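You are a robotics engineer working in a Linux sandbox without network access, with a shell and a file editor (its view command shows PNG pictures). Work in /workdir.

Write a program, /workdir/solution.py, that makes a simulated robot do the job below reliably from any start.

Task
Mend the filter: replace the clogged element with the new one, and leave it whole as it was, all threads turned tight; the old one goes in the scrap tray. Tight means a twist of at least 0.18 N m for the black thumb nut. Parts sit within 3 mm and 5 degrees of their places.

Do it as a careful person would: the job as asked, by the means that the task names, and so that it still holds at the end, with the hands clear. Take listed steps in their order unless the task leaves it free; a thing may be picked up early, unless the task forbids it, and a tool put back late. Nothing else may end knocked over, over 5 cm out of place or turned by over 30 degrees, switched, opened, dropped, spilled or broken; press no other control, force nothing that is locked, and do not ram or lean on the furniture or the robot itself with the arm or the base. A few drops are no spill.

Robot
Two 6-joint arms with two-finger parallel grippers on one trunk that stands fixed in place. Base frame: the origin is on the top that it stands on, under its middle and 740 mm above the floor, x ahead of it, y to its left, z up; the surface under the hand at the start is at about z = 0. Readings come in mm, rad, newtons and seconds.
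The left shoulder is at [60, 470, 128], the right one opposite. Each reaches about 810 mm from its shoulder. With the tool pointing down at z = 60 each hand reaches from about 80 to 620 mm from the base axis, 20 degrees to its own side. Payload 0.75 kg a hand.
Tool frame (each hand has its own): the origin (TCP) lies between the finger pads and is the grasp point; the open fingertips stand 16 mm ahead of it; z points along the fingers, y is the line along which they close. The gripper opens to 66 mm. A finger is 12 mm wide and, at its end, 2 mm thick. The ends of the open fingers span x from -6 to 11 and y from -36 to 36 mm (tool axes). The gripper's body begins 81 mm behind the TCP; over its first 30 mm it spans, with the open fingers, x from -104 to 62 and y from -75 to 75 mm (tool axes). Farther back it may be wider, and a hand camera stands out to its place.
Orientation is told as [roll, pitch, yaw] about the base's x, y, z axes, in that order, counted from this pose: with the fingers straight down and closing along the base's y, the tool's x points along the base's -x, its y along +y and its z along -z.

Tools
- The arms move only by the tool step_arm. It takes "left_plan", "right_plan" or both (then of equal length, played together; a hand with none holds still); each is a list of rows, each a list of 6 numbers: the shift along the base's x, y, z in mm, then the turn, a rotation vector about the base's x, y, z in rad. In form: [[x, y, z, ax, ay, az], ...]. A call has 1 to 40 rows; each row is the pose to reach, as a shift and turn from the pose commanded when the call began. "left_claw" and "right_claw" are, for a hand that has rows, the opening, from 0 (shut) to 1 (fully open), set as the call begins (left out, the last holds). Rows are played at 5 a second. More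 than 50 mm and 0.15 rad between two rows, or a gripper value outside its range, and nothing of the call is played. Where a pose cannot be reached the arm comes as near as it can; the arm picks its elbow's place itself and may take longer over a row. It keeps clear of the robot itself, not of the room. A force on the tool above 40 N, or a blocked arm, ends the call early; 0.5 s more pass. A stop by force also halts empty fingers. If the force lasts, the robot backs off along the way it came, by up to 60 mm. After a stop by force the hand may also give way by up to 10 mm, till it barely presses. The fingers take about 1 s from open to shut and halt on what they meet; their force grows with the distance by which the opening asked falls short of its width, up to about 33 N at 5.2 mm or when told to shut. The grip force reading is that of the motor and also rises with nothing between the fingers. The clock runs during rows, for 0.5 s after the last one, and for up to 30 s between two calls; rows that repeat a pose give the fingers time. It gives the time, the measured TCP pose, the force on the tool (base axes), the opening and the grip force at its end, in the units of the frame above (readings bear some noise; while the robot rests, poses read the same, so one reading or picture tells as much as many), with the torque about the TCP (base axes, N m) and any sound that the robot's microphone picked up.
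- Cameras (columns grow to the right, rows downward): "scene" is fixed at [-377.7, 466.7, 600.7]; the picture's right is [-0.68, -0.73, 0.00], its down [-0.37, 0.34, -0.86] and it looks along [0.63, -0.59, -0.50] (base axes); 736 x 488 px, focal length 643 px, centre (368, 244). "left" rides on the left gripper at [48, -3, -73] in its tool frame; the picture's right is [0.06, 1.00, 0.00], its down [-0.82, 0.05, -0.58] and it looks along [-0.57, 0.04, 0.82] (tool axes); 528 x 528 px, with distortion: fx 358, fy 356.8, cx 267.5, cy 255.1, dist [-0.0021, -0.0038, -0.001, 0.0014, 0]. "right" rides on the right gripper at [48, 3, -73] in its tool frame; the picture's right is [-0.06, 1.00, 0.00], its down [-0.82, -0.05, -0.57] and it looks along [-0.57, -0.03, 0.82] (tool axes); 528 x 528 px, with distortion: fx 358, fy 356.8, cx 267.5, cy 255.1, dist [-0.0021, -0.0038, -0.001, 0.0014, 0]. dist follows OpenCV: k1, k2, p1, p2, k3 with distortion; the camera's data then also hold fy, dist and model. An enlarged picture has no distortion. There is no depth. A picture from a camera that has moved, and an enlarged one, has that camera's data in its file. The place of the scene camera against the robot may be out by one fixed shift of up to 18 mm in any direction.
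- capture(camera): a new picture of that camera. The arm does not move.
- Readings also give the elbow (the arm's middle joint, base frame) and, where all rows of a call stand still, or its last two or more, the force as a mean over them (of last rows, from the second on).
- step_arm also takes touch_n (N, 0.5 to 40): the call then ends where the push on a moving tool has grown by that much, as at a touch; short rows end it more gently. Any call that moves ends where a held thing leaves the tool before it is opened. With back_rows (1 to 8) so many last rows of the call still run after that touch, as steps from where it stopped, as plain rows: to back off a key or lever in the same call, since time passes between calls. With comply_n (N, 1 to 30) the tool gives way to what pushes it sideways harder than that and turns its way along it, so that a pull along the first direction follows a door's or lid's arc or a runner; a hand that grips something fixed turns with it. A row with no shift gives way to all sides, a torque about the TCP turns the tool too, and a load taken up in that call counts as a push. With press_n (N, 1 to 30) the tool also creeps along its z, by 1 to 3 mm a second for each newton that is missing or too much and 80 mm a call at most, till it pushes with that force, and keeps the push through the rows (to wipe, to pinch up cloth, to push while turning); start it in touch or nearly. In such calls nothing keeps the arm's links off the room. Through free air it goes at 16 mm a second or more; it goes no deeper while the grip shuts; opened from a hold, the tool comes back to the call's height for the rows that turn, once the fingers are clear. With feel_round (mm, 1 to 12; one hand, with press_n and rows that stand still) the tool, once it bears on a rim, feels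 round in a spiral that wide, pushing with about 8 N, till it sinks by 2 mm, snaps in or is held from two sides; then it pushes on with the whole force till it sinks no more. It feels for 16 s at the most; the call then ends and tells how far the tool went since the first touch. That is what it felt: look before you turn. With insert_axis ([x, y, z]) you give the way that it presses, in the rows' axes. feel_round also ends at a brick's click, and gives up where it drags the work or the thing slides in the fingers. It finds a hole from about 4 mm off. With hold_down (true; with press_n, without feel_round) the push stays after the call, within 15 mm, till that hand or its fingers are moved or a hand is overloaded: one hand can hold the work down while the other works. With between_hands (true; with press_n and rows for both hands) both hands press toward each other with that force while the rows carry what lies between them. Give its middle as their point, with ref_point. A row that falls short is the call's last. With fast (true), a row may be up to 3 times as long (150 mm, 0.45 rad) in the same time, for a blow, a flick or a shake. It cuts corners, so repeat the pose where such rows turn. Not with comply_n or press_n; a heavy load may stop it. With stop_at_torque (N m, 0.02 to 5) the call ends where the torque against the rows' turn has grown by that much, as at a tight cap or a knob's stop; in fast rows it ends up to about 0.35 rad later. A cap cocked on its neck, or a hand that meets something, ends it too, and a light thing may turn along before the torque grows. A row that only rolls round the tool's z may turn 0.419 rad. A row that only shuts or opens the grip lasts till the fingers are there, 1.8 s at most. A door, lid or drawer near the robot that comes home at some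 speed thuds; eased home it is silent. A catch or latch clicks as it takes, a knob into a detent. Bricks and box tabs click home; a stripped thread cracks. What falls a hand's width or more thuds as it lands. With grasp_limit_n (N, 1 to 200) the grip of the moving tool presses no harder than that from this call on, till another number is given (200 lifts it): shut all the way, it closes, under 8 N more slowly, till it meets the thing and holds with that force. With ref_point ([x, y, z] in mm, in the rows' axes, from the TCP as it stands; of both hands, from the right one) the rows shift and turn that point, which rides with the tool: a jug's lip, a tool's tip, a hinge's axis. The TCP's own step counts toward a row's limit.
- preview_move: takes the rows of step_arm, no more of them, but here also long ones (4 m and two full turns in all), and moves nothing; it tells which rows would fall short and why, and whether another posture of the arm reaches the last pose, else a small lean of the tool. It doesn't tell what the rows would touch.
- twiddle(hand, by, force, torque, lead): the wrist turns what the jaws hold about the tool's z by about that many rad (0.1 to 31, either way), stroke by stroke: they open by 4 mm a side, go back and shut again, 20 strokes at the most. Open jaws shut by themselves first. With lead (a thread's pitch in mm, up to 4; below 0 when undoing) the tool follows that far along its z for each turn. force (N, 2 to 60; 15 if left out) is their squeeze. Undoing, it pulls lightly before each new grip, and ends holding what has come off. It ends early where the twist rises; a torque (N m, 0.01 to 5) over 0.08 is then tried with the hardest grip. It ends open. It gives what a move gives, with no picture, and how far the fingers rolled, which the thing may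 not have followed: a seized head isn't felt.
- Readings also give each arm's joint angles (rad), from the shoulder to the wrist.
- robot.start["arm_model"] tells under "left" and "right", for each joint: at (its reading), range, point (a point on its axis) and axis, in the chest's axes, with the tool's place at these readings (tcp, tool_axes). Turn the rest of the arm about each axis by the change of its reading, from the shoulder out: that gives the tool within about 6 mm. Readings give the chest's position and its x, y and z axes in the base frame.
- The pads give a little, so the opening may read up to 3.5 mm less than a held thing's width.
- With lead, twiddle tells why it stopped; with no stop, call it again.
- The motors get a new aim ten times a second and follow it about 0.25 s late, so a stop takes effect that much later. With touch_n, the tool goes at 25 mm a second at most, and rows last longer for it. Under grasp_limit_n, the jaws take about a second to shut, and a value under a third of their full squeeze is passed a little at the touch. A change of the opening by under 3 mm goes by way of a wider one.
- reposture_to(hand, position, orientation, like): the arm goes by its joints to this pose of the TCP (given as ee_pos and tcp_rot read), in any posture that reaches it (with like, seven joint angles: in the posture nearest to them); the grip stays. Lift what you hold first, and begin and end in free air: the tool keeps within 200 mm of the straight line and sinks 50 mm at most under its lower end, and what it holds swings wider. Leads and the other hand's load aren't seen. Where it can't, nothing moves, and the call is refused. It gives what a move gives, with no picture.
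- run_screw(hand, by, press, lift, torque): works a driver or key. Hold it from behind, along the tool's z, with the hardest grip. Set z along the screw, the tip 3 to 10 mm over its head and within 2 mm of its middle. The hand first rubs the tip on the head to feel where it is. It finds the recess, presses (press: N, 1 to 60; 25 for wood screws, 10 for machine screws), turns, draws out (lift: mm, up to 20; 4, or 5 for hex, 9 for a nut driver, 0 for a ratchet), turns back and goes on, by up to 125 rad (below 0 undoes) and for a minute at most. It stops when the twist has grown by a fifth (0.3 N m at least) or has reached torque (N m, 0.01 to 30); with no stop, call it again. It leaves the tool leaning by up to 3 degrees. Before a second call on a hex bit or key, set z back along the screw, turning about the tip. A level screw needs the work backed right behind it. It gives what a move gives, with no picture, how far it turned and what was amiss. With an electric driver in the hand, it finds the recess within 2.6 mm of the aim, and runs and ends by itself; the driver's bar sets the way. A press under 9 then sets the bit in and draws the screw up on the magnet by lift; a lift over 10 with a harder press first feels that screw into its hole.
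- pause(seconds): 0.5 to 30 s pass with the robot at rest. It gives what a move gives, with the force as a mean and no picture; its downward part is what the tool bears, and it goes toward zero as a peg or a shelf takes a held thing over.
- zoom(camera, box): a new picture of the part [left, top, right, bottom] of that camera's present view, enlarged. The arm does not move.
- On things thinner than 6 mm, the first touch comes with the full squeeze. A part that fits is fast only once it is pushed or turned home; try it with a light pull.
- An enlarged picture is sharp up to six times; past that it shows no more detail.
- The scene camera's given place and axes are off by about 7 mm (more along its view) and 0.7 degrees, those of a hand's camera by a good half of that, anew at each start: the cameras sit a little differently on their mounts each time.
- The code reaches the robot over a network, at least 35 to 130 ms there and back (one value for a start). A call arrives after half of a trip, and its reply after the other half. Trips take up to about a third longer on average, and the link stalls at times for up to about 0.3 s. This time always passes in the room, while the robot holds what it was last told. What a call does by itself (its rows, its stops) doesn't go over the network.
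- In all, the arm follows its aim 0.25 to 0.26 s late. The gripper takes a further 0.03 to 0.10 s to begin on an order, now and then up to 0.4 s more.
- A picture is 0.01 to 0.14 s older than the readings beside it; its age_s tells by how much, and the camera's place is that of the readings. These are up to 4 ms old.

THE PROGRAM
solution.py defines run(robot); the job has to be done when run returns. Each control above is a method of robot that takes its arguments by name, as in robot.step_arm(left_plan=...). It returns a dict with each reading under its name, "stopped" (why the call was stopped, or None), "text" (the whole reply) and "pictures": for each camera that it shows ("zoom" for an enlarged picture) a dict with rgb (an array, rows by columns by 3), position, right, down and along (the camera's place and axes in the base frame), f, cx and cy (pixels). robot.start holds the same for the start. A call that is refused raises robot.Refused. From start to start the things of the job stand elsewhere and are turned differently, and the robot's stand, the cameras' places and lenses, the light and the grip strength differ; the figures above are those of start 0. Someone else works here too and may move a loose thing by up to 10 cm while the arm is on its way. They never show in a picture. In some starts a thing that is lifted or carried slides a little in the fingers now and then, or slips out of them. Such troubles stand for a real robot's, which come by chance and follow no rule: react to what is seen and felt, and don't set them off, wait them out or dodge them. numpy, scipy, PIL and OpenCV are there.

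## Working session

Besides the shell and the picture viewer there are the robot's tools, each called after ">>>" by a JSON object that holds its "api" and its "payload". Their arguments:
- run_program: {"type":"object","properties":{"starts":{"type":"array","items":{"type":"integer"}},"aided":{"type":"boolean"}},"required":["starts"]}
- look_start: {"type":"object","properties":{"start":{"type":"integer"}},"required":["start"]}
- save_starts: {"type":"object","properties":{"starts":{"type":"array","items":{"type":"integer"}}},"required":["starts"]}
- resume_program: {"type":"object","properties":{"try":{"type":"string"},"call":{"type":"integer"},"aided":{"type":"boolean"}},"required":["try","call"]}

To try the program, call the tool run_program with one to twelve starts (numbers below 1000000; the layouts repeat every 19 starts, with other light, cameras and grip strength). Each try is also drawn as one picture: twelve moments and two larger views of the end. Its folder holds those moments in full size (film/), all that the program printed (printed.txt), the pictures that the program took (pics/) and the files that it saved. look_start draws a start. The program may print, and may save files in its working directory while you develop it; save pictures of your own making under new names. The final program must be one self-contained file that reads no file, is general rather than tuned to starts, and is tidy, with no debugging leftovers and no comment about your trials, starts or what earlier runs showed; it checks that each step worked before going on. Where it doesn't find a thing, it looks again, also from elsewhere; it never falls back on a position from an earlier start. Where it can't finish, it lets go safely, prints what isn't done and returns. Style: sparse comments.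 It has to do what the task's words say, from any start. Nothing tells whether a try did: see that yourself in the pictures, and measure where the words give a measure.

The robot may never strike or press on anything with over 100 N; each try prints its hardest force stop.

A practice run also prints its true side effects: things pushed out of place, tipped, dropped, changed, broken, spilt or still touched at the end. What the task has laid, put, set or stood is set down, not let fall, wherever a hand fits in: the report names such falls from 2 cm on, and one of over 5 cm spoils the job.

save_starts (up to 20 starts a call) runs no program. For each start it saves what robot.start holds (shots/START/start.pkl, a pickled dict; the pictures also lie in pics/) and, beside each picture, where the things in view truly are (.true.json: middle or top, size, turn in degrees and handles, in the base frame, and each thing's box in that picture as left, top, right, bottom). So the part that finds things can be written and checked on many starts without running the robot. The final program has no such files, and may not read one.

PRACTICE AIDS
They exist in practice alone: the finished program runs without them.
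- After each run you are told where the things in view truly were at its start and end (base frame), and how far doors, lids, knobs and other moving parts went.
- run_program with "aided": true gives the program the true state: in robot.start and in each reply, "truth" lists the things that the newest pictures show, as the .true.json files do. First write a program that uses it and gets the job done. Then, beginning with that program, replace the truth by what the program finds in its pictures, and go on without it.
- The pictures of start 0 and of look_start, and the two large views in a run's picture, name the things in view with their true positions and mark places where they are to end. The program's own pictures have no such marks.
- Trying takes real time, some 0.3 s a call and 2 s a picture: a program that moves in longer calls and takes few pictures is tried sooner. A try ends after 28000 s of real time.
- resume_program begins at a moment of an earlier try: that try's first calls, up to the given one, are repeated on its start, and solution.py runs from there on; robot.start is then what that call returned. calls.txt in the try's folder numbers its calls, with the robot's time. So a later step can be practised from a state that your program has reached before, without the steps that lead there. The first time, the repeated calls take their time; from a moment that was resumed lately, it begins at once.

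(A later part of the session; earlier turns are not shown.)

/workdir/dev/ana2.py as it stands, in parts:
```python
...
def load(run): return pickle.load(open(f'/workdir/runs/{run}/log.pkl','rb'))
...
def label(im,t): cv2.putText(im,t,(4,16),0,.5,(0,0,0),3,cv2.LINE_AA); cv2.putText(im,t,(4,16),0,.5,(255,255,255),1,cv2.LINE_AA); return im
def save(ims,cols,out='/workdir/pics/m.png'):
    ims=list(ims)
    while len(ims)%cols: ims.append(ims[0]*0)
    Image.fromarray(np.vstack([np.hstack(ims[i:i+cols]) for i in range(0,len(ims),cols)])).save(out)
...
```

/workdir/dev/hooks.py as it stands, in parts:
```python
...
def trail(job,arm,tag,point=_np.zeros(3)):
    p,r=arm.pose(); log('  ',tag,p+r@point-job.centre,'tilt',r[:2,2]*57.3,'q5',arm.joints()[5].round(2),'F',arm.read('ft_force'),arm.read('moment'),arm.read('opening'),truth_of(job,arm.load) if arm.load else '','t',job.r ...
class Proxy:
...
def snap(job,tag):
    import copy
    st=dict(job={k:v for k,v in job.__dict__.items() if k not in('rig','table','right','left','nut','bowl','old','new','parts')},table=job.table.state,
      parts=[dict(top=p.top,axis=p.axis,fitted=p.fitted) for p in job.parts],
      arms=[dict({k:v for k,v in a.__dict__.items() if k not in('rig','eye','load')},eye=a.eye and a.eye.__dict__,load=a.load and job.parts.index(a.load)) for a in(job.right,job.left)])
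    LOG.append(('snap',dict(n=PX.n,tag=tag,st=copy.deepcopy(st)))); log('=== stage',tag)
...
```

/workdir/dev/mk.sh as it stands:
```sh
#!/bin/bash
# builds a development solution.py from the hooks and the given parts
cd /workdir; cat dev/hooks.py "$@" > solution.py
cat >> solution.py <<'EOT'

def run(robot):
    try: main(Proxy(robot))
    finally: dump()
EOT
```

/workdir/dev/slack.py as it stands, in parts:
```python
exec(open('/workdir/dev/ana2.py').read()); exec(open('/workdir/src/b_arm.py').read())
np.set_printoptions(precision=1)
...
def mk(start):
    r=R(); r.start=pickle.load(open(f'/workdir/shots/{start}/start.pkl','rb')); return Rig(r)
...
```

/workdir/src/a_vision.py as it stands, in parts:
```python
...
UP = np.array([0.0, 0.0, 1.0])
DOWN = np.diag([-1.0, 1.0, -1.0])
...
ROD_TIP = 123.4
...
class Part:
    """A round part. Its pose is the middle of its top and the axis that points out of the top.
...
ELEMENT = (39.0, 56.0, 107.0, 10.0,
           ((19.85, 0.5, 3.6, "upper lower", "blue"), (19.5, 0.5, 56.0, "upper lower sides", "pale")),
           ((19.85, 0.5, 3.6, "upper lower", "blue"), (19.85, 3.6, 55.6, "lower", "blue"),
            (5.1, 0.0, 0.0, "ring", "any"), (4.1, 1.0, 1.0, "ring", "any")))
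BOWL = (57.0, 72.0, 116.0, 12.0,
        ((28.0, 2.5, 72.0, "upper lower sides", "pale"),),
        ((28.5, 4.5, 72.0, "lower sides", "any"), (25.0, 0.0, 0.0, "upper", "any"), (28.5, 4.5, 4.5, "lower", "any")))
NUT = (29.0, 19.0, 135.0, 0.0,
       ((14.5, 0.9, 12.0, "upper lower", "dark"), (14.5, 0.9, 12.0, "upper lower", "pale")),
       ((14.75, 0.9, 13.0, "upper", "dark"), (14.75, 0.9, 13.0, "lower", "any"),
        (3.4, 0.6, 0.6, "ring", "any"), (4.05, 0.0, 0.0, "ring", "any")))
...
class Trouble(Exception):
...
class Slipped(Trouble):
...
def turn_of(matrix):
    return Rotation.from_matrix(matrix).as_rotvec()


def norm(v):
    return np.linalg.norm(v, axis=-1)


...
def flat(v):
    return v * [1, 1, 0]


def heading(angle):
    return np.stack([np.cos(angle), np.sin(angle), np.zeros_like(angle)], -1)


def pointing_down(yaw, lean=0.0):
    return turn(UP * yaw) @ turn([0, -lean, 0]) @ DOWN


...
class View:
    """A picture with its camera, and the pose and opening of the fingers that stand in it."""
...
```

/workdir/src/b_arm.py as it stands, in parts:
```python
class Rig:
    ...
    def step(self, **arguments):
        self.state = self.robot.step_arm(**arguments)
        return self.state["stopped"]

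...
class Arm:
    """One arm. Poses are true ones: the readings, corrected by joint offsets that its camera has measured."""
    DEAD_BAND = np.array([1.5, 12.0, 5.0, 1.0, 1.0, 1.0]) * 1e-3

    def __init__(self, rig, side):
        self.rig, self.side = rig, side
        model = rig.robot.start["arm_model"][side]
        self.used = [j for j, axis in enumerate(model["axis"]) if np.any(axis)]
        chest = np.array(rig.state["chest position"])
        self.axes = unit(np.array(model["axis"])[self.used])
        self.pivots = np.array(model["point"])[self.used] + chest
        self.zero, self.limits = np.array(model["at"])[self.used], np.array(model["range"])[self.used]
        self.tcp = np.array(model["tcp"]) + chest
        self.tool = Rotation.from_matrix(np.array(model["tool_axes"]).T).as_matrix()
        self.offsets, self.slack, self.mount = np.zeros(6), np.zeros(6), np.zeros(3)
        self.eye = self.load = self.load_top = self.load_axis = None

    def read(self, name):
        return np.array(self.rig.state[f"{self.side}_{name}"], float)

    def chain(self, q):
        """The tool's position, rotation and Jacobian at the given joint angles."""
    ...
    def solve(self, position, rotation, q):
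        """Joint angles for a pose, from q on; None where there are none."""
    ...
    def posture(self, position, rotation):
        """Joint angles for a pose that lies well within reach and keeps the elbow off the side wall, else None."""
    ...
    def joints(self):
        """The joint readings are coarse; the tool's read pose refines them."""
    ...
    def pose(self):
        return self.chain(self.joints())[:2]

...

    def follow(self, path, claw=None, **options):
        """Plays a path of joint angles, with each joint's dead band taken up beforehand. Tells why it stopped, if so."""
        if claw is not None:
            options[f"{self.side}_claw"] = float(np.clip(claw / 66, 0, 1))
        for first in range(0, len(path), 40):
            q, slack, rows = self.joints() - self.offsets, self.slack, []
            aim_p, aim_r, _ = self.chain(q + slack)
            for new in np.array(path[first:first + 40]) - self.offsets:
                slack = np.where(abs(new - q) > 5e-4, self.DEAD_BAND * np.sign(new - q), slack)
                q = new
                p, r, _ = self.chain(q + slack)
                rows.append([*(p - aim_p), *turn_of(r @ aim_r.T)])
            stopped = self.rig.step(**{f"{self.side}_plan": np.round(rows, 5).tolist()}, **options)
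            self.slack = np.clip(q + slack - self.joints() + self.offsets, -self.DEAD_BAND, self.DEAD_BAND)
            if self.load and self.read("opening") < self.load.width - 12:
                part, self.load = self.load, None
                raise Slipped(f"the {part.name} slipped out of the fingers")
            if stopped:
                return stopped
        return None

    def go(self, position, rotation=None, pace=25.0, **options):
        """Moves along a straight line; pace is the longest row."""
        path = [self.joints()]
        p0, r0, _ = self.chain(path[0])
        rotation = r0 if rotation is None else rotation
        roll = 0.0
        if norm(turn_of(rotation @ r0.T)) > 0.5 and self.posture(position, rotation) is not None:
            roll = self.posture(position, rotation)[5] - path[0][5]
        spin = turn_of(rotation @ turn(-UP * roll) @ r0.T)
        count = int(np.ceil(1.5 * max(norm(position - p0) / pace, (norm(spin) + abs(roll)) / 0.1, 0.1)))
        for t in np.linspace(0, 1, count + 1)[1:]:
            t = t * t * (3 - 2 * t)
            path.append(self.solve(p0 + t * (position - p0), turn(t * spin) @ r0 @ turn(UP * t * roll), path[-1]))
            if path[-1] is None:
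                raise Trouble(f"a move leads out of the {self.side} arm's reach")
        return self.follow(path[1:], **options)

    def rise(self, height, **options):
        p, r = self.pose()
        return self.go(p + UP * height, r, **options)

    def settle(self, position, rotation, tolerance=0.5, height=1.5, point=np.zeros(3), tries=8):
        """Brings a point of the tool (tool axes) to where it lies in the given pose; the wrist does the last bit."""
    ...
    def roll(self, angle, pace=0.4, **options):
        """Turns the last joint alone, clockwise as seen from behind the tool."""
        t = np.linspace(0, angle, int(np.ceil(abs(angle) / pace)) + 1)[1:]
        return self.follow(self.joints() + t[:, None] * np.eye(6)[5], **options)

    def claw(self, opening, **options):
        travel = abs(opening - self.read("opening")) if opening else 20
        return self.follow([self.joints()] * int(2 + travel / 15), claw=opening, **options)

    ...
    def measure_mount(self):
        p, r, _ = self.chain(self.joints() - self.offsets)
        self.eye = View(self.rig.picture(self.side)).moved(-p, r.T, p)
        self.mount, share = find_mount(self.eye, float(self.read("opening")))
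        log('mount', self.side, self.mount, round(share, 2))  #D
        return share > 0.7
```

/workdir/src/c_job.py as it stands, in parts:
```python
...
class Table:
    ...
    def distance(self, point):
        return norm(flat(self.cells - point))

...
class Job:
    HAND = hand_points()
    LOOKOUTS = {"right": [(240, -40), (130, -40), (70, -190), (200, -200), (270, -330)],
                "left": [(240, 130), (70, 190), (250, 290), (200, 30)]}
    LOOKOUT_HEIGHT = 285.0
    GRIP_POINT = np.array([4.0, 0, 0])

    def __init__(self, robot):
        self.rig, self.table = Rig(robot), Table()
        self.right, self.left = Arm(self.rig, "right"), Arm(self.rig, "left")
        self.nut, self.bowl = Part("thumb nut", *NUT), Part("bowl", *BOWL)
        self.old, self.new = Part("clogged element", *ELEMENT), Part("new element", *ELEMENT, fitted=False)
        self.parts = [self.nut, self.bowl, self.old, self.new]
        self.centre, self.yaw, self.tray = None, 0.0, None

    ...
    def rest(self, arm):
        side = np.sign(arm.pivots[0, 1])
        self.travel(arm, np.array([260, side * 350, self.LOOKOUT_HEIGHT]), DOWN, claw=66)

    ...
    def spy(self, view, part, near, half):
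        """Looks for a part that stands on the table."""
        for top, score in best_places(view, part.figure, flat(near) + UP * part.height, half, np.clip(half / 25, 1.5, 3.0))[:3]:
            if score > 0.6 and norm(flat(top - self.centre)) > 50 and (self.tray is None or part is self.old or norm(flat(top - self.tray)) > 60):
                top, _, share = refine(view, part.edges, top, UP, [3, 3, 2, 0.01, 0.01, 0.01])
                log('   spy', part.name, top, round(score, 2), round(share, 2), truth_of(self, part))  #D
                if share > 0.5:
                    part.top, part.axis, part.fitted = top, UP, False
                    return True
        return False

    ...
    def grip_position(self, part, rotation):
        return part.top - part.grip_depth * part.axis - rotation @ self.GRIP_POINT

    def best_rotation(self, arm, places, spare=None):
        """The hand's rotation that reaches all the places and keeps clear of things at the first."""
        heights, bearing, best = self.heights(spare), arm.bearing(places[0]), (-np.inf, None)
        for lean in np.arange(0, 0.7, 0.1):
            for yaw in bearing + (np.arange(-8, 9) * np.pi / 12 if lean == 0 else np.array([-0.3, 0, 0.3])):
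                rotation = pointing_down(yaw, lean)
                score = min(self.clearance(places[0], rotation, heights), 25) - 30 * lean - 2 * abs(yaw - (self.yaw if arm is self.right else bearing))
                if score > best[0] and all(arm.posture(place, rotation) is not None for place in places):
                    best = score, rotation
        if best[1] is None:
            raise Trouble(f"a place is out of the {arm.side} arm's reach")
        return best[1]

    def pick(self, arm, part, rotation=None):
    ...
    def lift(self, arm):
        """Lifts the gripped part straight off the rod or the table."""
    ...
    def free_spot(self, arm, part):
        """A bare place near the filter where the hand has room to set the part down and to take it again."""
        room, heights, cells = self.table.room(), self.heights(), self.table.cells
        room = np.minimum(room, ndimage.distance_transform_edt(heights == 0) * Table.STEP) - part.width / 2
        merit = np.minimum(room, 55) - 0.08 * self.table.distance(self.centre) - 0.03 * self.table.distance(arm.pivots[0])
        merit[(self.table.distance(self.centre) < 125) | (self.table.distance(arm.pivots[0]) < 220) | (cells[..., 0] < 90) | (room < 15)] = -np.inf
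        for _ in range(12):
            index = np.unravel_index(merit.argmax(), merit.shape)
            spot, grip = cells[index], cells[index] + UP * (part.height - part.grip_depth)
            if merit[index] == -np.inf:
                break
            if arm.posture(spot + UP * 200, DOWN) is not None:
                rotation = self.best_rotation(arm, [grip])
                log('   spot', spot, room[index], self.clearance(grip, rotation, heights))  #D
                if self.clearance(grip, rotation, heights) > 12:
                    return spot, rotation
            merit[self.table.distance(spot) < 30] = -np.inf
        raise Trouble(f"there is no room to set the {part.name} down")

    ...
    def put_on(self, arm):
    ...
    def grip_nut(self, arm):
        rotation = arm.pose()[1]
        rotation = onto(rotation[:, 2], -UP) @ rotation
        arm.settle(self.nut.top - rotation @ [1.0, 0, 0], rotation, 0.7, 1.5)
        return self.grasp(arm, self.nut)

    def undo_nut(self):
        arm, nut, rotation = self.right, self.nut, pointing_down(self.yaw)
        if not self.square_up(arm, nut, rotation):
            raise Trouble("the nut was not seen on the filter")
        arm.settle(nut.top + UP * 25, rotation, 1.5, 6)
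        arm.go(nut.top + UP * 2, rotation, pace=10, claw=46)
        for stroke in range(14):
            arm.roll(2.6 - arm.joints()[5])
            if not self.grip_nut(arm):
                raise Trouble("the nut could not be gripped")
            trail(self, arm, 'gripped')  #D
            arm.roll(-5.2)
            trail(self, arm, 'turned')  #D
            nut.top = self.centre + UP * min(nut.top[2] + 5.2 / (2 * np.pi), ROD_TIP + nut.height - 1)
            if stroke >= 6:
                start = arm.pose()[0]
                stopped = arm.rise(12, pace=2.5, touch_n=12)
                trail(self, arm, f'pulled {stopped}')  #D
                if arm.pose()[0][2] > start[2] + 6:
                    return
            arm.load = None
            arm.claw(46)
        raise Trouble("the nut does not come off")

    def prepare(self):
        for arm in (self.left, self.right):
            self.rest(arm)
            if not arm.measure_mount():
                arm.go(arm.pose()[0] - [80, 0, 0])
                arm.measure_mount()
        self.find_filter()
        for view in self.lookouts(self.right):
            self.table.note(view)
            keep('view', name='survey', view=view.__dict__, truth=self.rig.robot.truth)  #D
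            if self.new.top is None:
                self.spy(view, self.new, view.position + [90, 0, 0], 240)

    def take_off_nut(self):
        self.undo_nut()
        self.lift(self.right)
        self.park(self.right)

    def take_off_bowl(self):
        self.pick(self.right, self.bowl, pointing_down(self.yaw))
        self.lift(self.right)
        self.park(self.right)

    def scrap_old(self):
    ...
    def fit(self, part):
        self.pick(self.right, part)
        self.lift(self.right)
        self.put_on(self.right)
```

```bash
cd /workdir && for d in runs/015*; do echo $d; cut -c1-230 $d/printed.txt; done
```

```text
runs/015_start0
right [200, -60, 200] band [ 1.8 13.4  6.9  4.1  2.3  2. ] [ 3.7 15.1  2.3  1.3  5.5  4. ] sag [  1.1 -16.5  -7.1   1.9  -0.4  -0.4]
right [200, -220, 160] band [1.3 7.  8.8 3.4 3.4 3.1] [2.3 7.4 8.9 5.4 3.8 3. ] sag [  0.8  -6.9 -10.9  -0.3   1.7   1.7]
left [200, 60, 200] band [ 2.3 13.1  9.3  2.1  3.2  3.1] [ 3.5 14.2  6.9  0.7  3.4  3.9] sag [  0.4 -17.1  -9.2   1.8   1.5   0.7]
left [200, 220, 160] band [-0.6  7.7 11.   4.4  3.2 -4. ] [ 3.6  7.8  9.5 -0.5  5.1  4.9] sag [ -0.8 -11.2  -6.5  -0.9  -2.2  -2.9]
runs/015_start109
right [200, -60, 200] band [ 1.  13.5  3.1  4.5  4.7 -0.6] [ 4.6 15.3  3.9  0.2  6.   4. ] sag [ -0.1 -15.7 -12.6  -0.7   1.7  -1.8]
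right [200, -220, 160] band [3.3 9.  6.2 4.5 3.8 1.4] [4.3 8.  7.7 2.2 2.9 5. ] sag [ 3.2 -9.7 -6.4 -0.8 -1.5  3.5]
left [200, 60, 200] band [ 3.2 13.6  6.2  2.   2.9  2. ] [ 4.9 11.9  5.4 -0.5  4.9  4.1] sag [ -0.8 -19.2  -4.   -1.4  -4.2  -0.5]
left [200, 220, 160] band [1.  7.6 6.8 3.  2.1 1. ] [ 4.9 10.8  4.6 -0.4  5.8  6.1] sag [ 1.2 -9.5 -7.1 -0.1 -3.9 -0.1]
runs/015_start21
right [200, -60, 200] band [ 3.1 14.1  6.   2.1  4.7  3.1] [ 3.  14.9  4.   2.4  6.9  4. ] sag [  0.7 -15.7  -9.2  -1.6   1.7   1.5]
right [200, -220, 160] band [3.6 8.1 7.8 2.7 4.  1.5] [ 4.1  9.3  7.1 -0.4  4.7  6.5] sag [ 1.8 -8.5 -9.6 -2.1  0.8  3.3]
left [200, 60, 200] band [ 4.1 13.3  5.7  2.5  5.1  3. ] [ 1.3 14.1  4.9  3.9  6.5  1. ] sag [  0.  -15.2 -10.4   0.2   1.3   1.6]
left [200, 220, 160] band [3.  9.3 6.5 3.  6.6 2.1] [2.7 9.1 6.  3.3 4.8 3. ] sag [-0.1 -7.6 -8.9  1.4 -0.4  0.9]
runs/015_start43
right [200, -60, 200] band [ 3.2 14.1  6.6  3.1  4.2  2.5] [ 2.8 10.7  9.   2.5  2.6  2. ] sag [  1.2 -19.9  -2.   -0.3  -4.    1.1]
right [200, -220, 160] band [-0.5  9.4  5.3  2.9  5.7 -3.1] [6.  8.3 8.4 0.8 2.6 3.9] sag [ 0.8 -9.8 -7.  -2.3 -1.9  0.9]
left [200, 60, 200] band [ 0.9 12.   9.2  3.9  1.1  2.5] [ 1.9 14.9  5.3  2.1  6.7  1.6] sag [ -0.4 -15.6  -9.9  -1.2  -0.5   0.9]
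left [200, 220, 160] band [ 3.1 11.8  4.9  3.2  5.   3.2] [0.4 9.5 6.3 3.  4.7 1.6] sag [ -3.8 -10.2  -6.6   3.2  -2.   -3.2]
runs/015_start66
right [200, -60, 200] band [ 3.1 14.9  7.1  3.   4.6  2.9] [ 2.2 12.   7.6  2.1  5.3  3.5] sag [ -0.7 -18.   -6.    0.8  -3.6   1.9]
right [200, -220, 160] band [ 0.4  8.1  7.8  4.3  6.3 -2.5] [2.  8.2 8.4 1.1 5.3 4. ] sag [ 1.9 -7.2 -9.8 -3.5  1.3  3.5]
left [200, 60, 200] band [ 3.7 11.7  7.1  2.9  1.3  3. ] [ 3.4 14.1  6.9  1.2  4.6  4. ] sag [ -1.1 -17.1  -9.2   0.9  -0.8  -1.7]
left [200, 220, 160] band [4.4 8.5 8.4 2.5 2.5 2. ] [ 0.5  9.5  8.5  4.   3.7 -0.5] sag [ 0.9 -9.2 -8.4 -2.1  1.6  2.7]
runs/015_start87
right [200, -60, 200] band [-0.  12.3  9.2  3.5  3.9 -2. ] [ 1.5 15.   3.6  3.3  7.9  0.6] sag [ -1.6 -17.5  -5.6   0.2  -2.   -1.3]
right [200, -220, 160] band [ 1.6 10.5  5.2  3.2  7.1 -2.4] [2.5 7.8 9.9 1.4 3.2 2.5] sag [ -0.6 -12.   -6.6   0.8  -1.7  -1.5]
left [200, 60, 200] band [ 3.1 14.1  5.3  1.1  3.7  3.6] [ 6.7 11.   8.  -1.6  3.7  5. ] sag [  1.3 -21.1  -2.4  -2.2  -3.1   1.3]
left [200, 220, 160] band [3.5 8.3 8.7 2.8 1.  4. ] [3.5 8.7 6.5 2.3 3.5 3.1] sag [ -0.2  -7.5 -11.    0.6   0.5  -0.7]
```

```bash
cd /workdir && python - <<'E'
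import re
p='src/b_arm.py'; s=open(p).read()
s=s.replace('''    """One arm. Poses are true ones: the readings, corrected by joint offsets that its camera has measured."""
    DEAD_BAND = np.array([1.5, 12.0, 5.0, 1.0, 1.0, 1.0]) * 1e-3
''','''    """One arm. Poses are true ones: the readings, corrected by joint offsets that its camera has measured.

    The aim is what the joints were last told; the play tells where each stands in its dead band, from -1 to 1.
    """
''')
s=s.replace('''        self.offsets, self.slack, self.mount = np.zeros(6), np.zeros(6), np.zeros(3)
        self.eye = self.load''','''        self.offsets, self.play, self.mount = np.zeros(6), np.zeros(6), np.zeros(3)
        self.aim = self.eye = self.load''')
old=s[s.index("    def follow(self"):s.index("    def go(self")]
new='''    def lag(self, q):
        """How far each joint sags from its aim, and how far it trails it through friction."""
        reach = norm(flat(self.chain(q)[0] - self.pivots[0]))
        return np.array([[0, -0.039 * reach, -7.5, 0, 0, 0], [2.3, 0.03 * reach, 6.5, 2, 4, 2.5]]) / 1000

    def take_aim(self):
        """Commands a pose outright, so that the aim is known."""
        q = self.joints() - self.offsets
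        self.aim = q + self.lag(q)[0]
        p, r, _ = self.chain(self.aim)
        self.rig.state = self.rig.robot.reposture_to(
            hand=self.side, position=p.tolist(), orientation=Rotation.from_matrix(r @ DOWN).as_euler("xyz").tolist(),
            like=self.read("joint angles").tolist())

    def follow(self, path, claw=None, **options):
        """Plays a path of joint angles, with each joint's lag taken up beforehand. Tells why it stopped, if so."""
        if claw is not None:
            options[f"{self.side}_claw"] = float(np.clip(claw / 66, 0, 1))
        for first in range(0, len(path), 40):
            goals = np.vstack([self.joints(), path[first:first + 40]]) - self.offsets
            play, aims = self.play, []
            sag, band = self.lag(goals[0])
            strain = self.aim - goals[0] - sag - band * play
            for last, goal in zip(goals, goals[1:]):
                play = np.where(abs(goal - last) > 5e-4, np.sign(goal - last), play)
                sag, band = self.lag(goal)
                aims.append(goal + sag + band * play + strain)
            p0, r0, _ = self.chain(self.aim)
            rows = [[*(p - p0), *turn_of(r @ r0.T)] for p, r, _ in map(self.chain, aims)]
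            stopped = self.rig.step(**{f"{self.side}_plan": np.round(rows, 5).tolist()}, **options)
            q = self.joints() - self.offsets
            sag, band = self.lag(q)
            self.aim = aims[norm(goals[1:] - q).argmin() if stopped else -1]
            if stopped:
                self.aim = q if "measured one" in stopped else np.r_[self.aim[:5], q[5]]
            self.play = np.clip((self.aim - q - sag - strain) / band, -1, 1)
            if self.load and self.read("opening") < self.load.width - 12:
                part, self.load = self.load, None
                raise Slipped(f"the {part.name} slipped out of the fingers")
            if stopped:
                return stopped
        return None

'''
s=s.replace(old,new); open(p,'w').write(s)
E
cat > dev/reach.py <<'E'
exec(open('/workdir/dev/slack.py').read().split("if __name__")[0])
arm=Arm(mk(0),'right')
np.set_printoptions(precision=2)
for z in (10,60,120,210):
  for lean in (0,-.2,-.4):
    o=[]
    for d in (120,150,180,210,240,270):
        p=arm.pivots[0]*[1,1,0]+d*heading(np.array(1.3))+UP*z; r=pointing_down(1.3,lean); q=arm.solve(p,r,arm.zero)
        o.append(f'{d}:{q[1]:5.2f} {q[2]:4.2f} {"ok " if arm.posture(p,r) is not None else "NO "}' if q is not None else f'{d}: none')
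    print(z,lean,' | '.join(o))
E
python dev/reach.py
```

```text
10 0 120:-0.51 2.85 NO  | 150:-0.38 2.77 NO  | 180:-0.26 2.67 NO  | 210:-0.16 2.58 ok  | 240:-0.07 2.47 ok  | 270: 0.01 2.37 ok 
10 -0.2 120:-0.32 2.74 NO  | 150:-0.21 2.65 ok  | 180:-0.12 2.55 ok  | 210:-0.03 2.45 ok  | 240: 0.05 2.34 ok  | 270: 0.13 2.23 ok 
10 -0.4 120:-0.14 2.64 ok  | 150:-0.05 2.53 ok  | 180: 0.03 2.43 ok  | 210: 0.11 2.32 ok  | 240: 0.18 2.21 ok  | 270: 0.25 2.09 ok 
60 0 120:-0.70 2.74 NO  | 150:-0.55 2.67 NO  | 180:-0.43 2.58 NO  | 210:-0.31 2.49 ok  | 240:-0.21 2.40 ok  | 270:-0.11 2.30 ok 
60 -0.2 120:-0.50 2.65 NO  | 150:-0.38 2.56 ok  | 180:-0.27 2.47 ok  | 210:-0.17 2.38 ok  | 240:-0.08 2.27 ok  | 270: 0.01 2.17 ok 
60 -0.4 120:-0.31 2.56 ok  | 150:-0.21 2.47 ok  | 180:-0.11 2.37 ok  | 210:-0.03 2.26 ok  | 240: 0.06 2.15 ok  | 270: 0.14 2.04 ok 
120 0 120:-0.80 2.57 NO  | 150:-0.67 2.51 NO  | 180:-0.54 2.44 NO  | 210:-0.43 2.36 NO  | 240:-0.32 2.27 ok  | 270:-0.22 2.18 ok 
120 -0.2 120:-0.62 2.50 NO  | 150:-0.50 2.43 NO  | 180:-0.39 2.34 NO  | 210:-0.28 2.25 ok  | 240:-0.18 2.16 ok  | 270:-0.09 2.06 ok 
120 -0.4 120:-0.45 2.43 NO  | 150:-0.34 2.35 ok  | 180:-0.24 2.26 ok  | 210:-0.14 2.16 ok  | 240:-0.05 2.05 ok  | 270: 0.05 1.94 ok 
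210 0 120:-0.82 2.28 NO  | 150:-0.71 2.23 NO  | 180:-0.60 2.17 NO  | 210:-0.49 2.10 NO  | 240:-0.39 2.02 NO  | 270:-0.29 1.94 ok 
210 -0.2 120:-0.67 2.22 NO  | 150:-0.56 2.16 NO  | 180:-0.46 2.09 NO  | 210:-0.36 2.01 ok  | 240:-0.26 1.92 ok  | 270:-0.16 1.82 ok 
210 -0.4 120:-0.53 2.18 NO  | 150:-0.43 2.11 NO  | 180:-0.33 2.02 ok  | 210:-0.23 1.93 ok  | 240:-0.13 1.83 ok  | 270:-0.03 1.72 ok 
```

```bash
cd /workdir && cat > dev/sh.py <<'E'
exec(open('/workdir/dev/ana2.py').read())
def V(k): d=k['view']; return View(d['picture'],d['position'],d['axes'],d['hand'])
def views(run,name=None): return [k for t,k in load(run) if t=='view' and (name is None or k['name']==name)]
PARTS={'thumb nut':Part('thumb nut',*NUT),'bowl':Part('bowl',*BOWL),'new element':Part('new element',*ELEMENT),'clogged element':Part('clogged element',*ELEMENT)}
def plain(k,size=400): return label(cv2.resize((255*(k['view']['picture']['rgb']/255.)**.7).astype(np.uint8),(size,size),interpolation=cv2.INTER_AREA),f"{k['n']} {k['name']} {k.get('part','')}")
if __name__=='__main__':
    ks=[k for k in views(sys.argv[1]) if len(sys.argv)<3 or k['name'] in sys.argv[2:] or str(k['n']) in sys.argv[2:]]
    save([plain(k,380) for k in ks],min(4,len(ks)))
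E
python dev/sh.py 012_start0 load tray filter 127 130 194 193 190 191
```

```text
(no output)
```

View /workdir/pics/m.png

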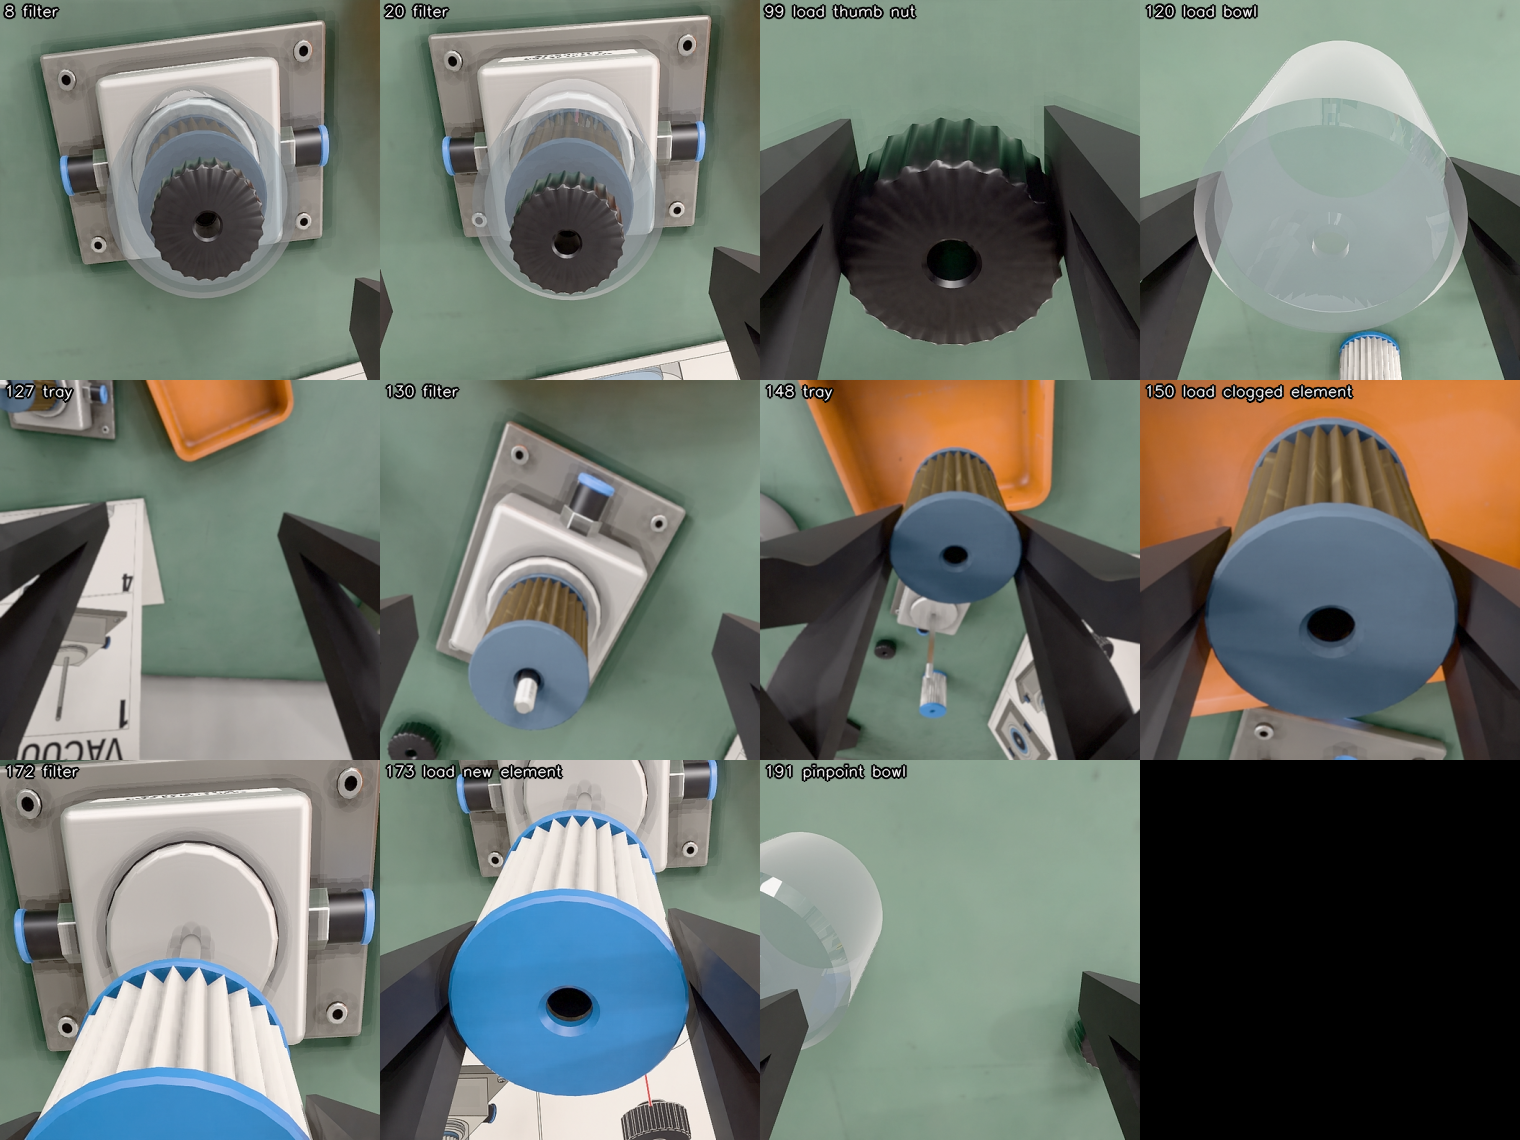

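```bash
cd /workdir && python - <<'E'
p='src/c_job.py'; s=open(p).read()
s=s.replace('"left": [(240, 130), (70, 190), (250, 290), (200, 30)]}','"left": [(110, 150), (240, 130), (70, 230), (250, 290), (200, 30)]}')
s=s.replace("for lean in np.arange(0, 0.7, 0.1):","for lean in (0, 0.1, 0.2, -0.2, 0.3, 0.4, -0.4, 0.5, 0.6):").replace("- 30 * lean -","- 30 * abs(lean) -")
s=s.replace("- 0.03 * self.table.distance(arm.pivots[0])","- 0.15 * abs(self.table.distance(arm.pivots[0]) - 380)")
s=s.replace("    GRIP_POINT = np.array([4.0, 0, 0])\n","")
s=s.replace("return part.top - part.grip_depth * part.axis - rotation @ self.GRIP_POINT","return part.top - part.grip_depth * part.axis - rotation[:, 0] * (1 if part is self.nut else 4)")
s=s.replace('''            self.rest(arm)
            if not arm.measure_mount():''','''            arm.take_aim()
            self.rest(arm)
            if not arm.measure_mount():''')
old=s[s.index("            if not self.grip_nut(arm):\n                raise Trouble(\"the nut could not be gripped\")"):s.index("            arm.load = None\n            arm.claw(46)")]
new='''            if not self.grip_nut(arm):
                raise Trouble("the nut could not be gripped")
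            trail(self, arm, 'gripped')  #D
            nut.top = self.centre + UP * min(nut.top[2] + 5.2 / (2 * np.pi), ROD_TIP + nut.height - 1)
            last, start = nut.top[2] > ROD_TIP + nut.height - 3, arm.pose()[0]
            if last:
                arm.rise(2)
                trail(self, arm, 'preload')  #D
            arm.roll(-5.2)
            trail(self, arm, 'turned')  #D
            if last:
                stopped = arm.rise(5, pace=2.5)
                trail(self, arm, f'pulled {stopped}')  #D
                if arm.pose()[0][2] > start[2] + 4.5:
                    return
'''
s=s.replace(old,new)
s=s.replace("arm.settle(self.nut.top - rotation @ [1.0, 0, 0], rotation, 0.7, 1.5)","arm.settle(self.grip_position(self.nut, rotation), rotation, 0.9, 1.8)")
open(p,'w').write(s)
E
cat > dev/m1.py <<'E'
def main(robot):
    job=Job(robot)
    job.prepare(); snap(job,'prepared'); job.take_off_nut(); snap(job,'nut off'); job.take_off_bowl(); snap(job,'bowl off'); job.scrap_old(); snap(job,'scrapped')
    job.fit(job.new); snap(job,'new on'); job.fit(job.bowl); snap(job,'bowl on'); job.pick(job.right,job.nut); job.lift(job.right); snap(job,'nut held'); job.put_on(job.right); snap(job,'aimed')
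E
sed -i "s/if res.get('stopped') or extra: log.*/if res.get('stopped') or extra: log('>>',name,{a:b for a,b in k.items() if 'plan' not in a},'->',str(res.get('stopped'))[:95],[e for e in extra if not e.startswith(('stopped','stops so','hardest'))])/" dev/hooks.py
sed -i "s/^def trail.*/def brief(job,part): return ' '.join(f'T{_np.array(c).astype(int)} tilt {t} yaw {y}' for _,c,t,y in truth_of(job,part))\n&/; s/truth_of(job,arm.load) if arm.load else ''/brief(job,arm.load) if arm.load else ''/" dev/hooks.py
sed -i 's/truth_of(self, part))/brief(self, part))/' src/c_job.py
dev/mk.sh src/a_vision.py src/b_arm.py src/c_job.py dev/m1.py
```

```text
(no output)
```

>>> {"api": "run_program", "payload": {"starts": [0], "aided": true}}

```text
start 0: the program crashed; ended at 332 s after 202 calls; force stops 0; side effects: none; picture: runs/016_start0/film.png
truly, at the start (base frame, mm): element middle [258.0, -204.0, 28.0], turned 82.0 degrees; clear filter bowl middle [205.0, -10.0, 80.0], turned -90.0 degrees; black thumb nut middle [205.0, -10.0, 126.0], turned -90.0 degrees; clogged element middle [205.0, -10.0, 79.0], turned -90.0 degrees; scrap tray top [161.0, 153.0, 4.0], turned -62.0 degrees; filter leaflet middle [457.0, -102.0, 133.0], turned -79.0 degrees; scrap tray middle [161.0, 153.0, 18.0], turned -62.0 degrees
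truly, at the end (base frame, mm): element middle [205.0, -11.0, 79.0], turned 77.0 degrees; clear filter bowl middle [171.0, -162.0, 36.0], turned -82.0 degrees; black thumb nut middle [95.0, -89.0, 10.0], turned -131.0 degrees; clogged element middle [163.0, 143.0, 32.0], turned -90.0 degrees; scrap tray top [162.0, 152.0, 4.0], turned -61.0 degrees; filter leaflet middle [457.0, -102.0, 133.0], turned -79.0 degrees; scrap tray middle [162.0, 152.0, 18.0], turned -61.0 degrees
0.16  0.28] [-0.02 -0.03  0.02] 0.04
[156]    load new element [  2.85  -0.23 -10.49] [-0.33  0.2 ] 0.98 world [213.57  -8.68 170.16] T[209  -7 170] tilt 1 yaw 76.0
[157]       settle [-1.92 -3.85 -2.1 ] [-0.41  0.49  0.17]
[158]       settle [ 0.74 -0.35 -0.3 ] [0.04 0.03 0.16]
[159]       settle [ 0.98  1.83 -0.52] [ 0.52 -0.06  0.18]
[160]       settle [-0.27 -0.11 -0.44] [0.07 0.22 0.19]
[160]    aimed [  0.27   0.11 126.84] tilt [0.54 0.14] q5 1.21 F [ 2.6 11.   0.8] [-0.2   0.09  0.  ] 38.7 T[205 -10 155] tilt 0 yaw 77.0 t 272.5
[161]    entered None [ -0.17  -0.39 116.59] tilt [0.45 0.2 ] q5 1.2 F [ 3.5 11.   3.2] [-0.23 -0.01  0.  ] 38.7 T[205 -10 145] tilt 0 yaw 77.0 t 275.0
[162] >> step_arm {'touch_n': 14} -> stopped in row 27 (right hand): the force on the tool changed by as much as was asked; the comm []
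[162]    seated stopped in row 27 (right hand): the force on the tool changed by as much as was asked; the commanded pose now lies on the row's line, as far along as the tool got [-0.83 -2.01 51.6 ] tilt [0.02 0.67] q5 1.2 F [-2.7 -4.2 -3.5] [ 0.43 -0.07  0.01] 38.7 T[205 -11  79] tilt 0 yaw 77.0 t 281.3
[165]    pinpoint new element [ -1.13  -1.51 107.18] 0.94 T[205 -11  79] tilt 0 yaw 77.0
[165] === stage new on
[172]    spy bowl [ 178.86 -159.01   73.6 ] 0.78 0.96 T[ 171 -162   36] tilt 0 yaw -82.0
[181]    spy bowl [ 178.62 -158.96   73.8 ] 0.73 0.98 T[ 171 -162   36] tilt 0 yaw -82.0
[190]    spy bowl [ 178.82 -158.9    73.76] 0.73 0.95 T[ 171 -162   36] tilt 0 yaw -82.0
[199]    spy bowl [ 178.81 -158.99   73.94] 0.71 0.96 T[ 171 -162   36] tilt 0 yaw -82.0
Traceback (most recent call last):
  File "solution.py", line 1055, in run
    try: main(Proxy(robot))
         ~~~~^^^^^^^^^^^^^^
  File "solution.py", line 1052, in main
    job.fit(job.new); snap(job,'new on'); job.fit(job.bowl); snap(job,'bowl on'); job.pick(job.right,job.nut); job.lift(job.right); snap(job,'nut held'); job.put_on(job.right); snap(job,'aimed')
                                          ~~~~~~~^^^^^^^^^^
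  File "solution.py", line 1046, in fit
    self.pick(self.right, part)
    ~~~~~~~~~^^^^^^^^^^^^^^^^^^
  File "solution.py", line 839, in pick
    raise Trouble(f"the {part.name} could not be gripped")
<run_path>.Trouble: the bowl could not be gripped
```

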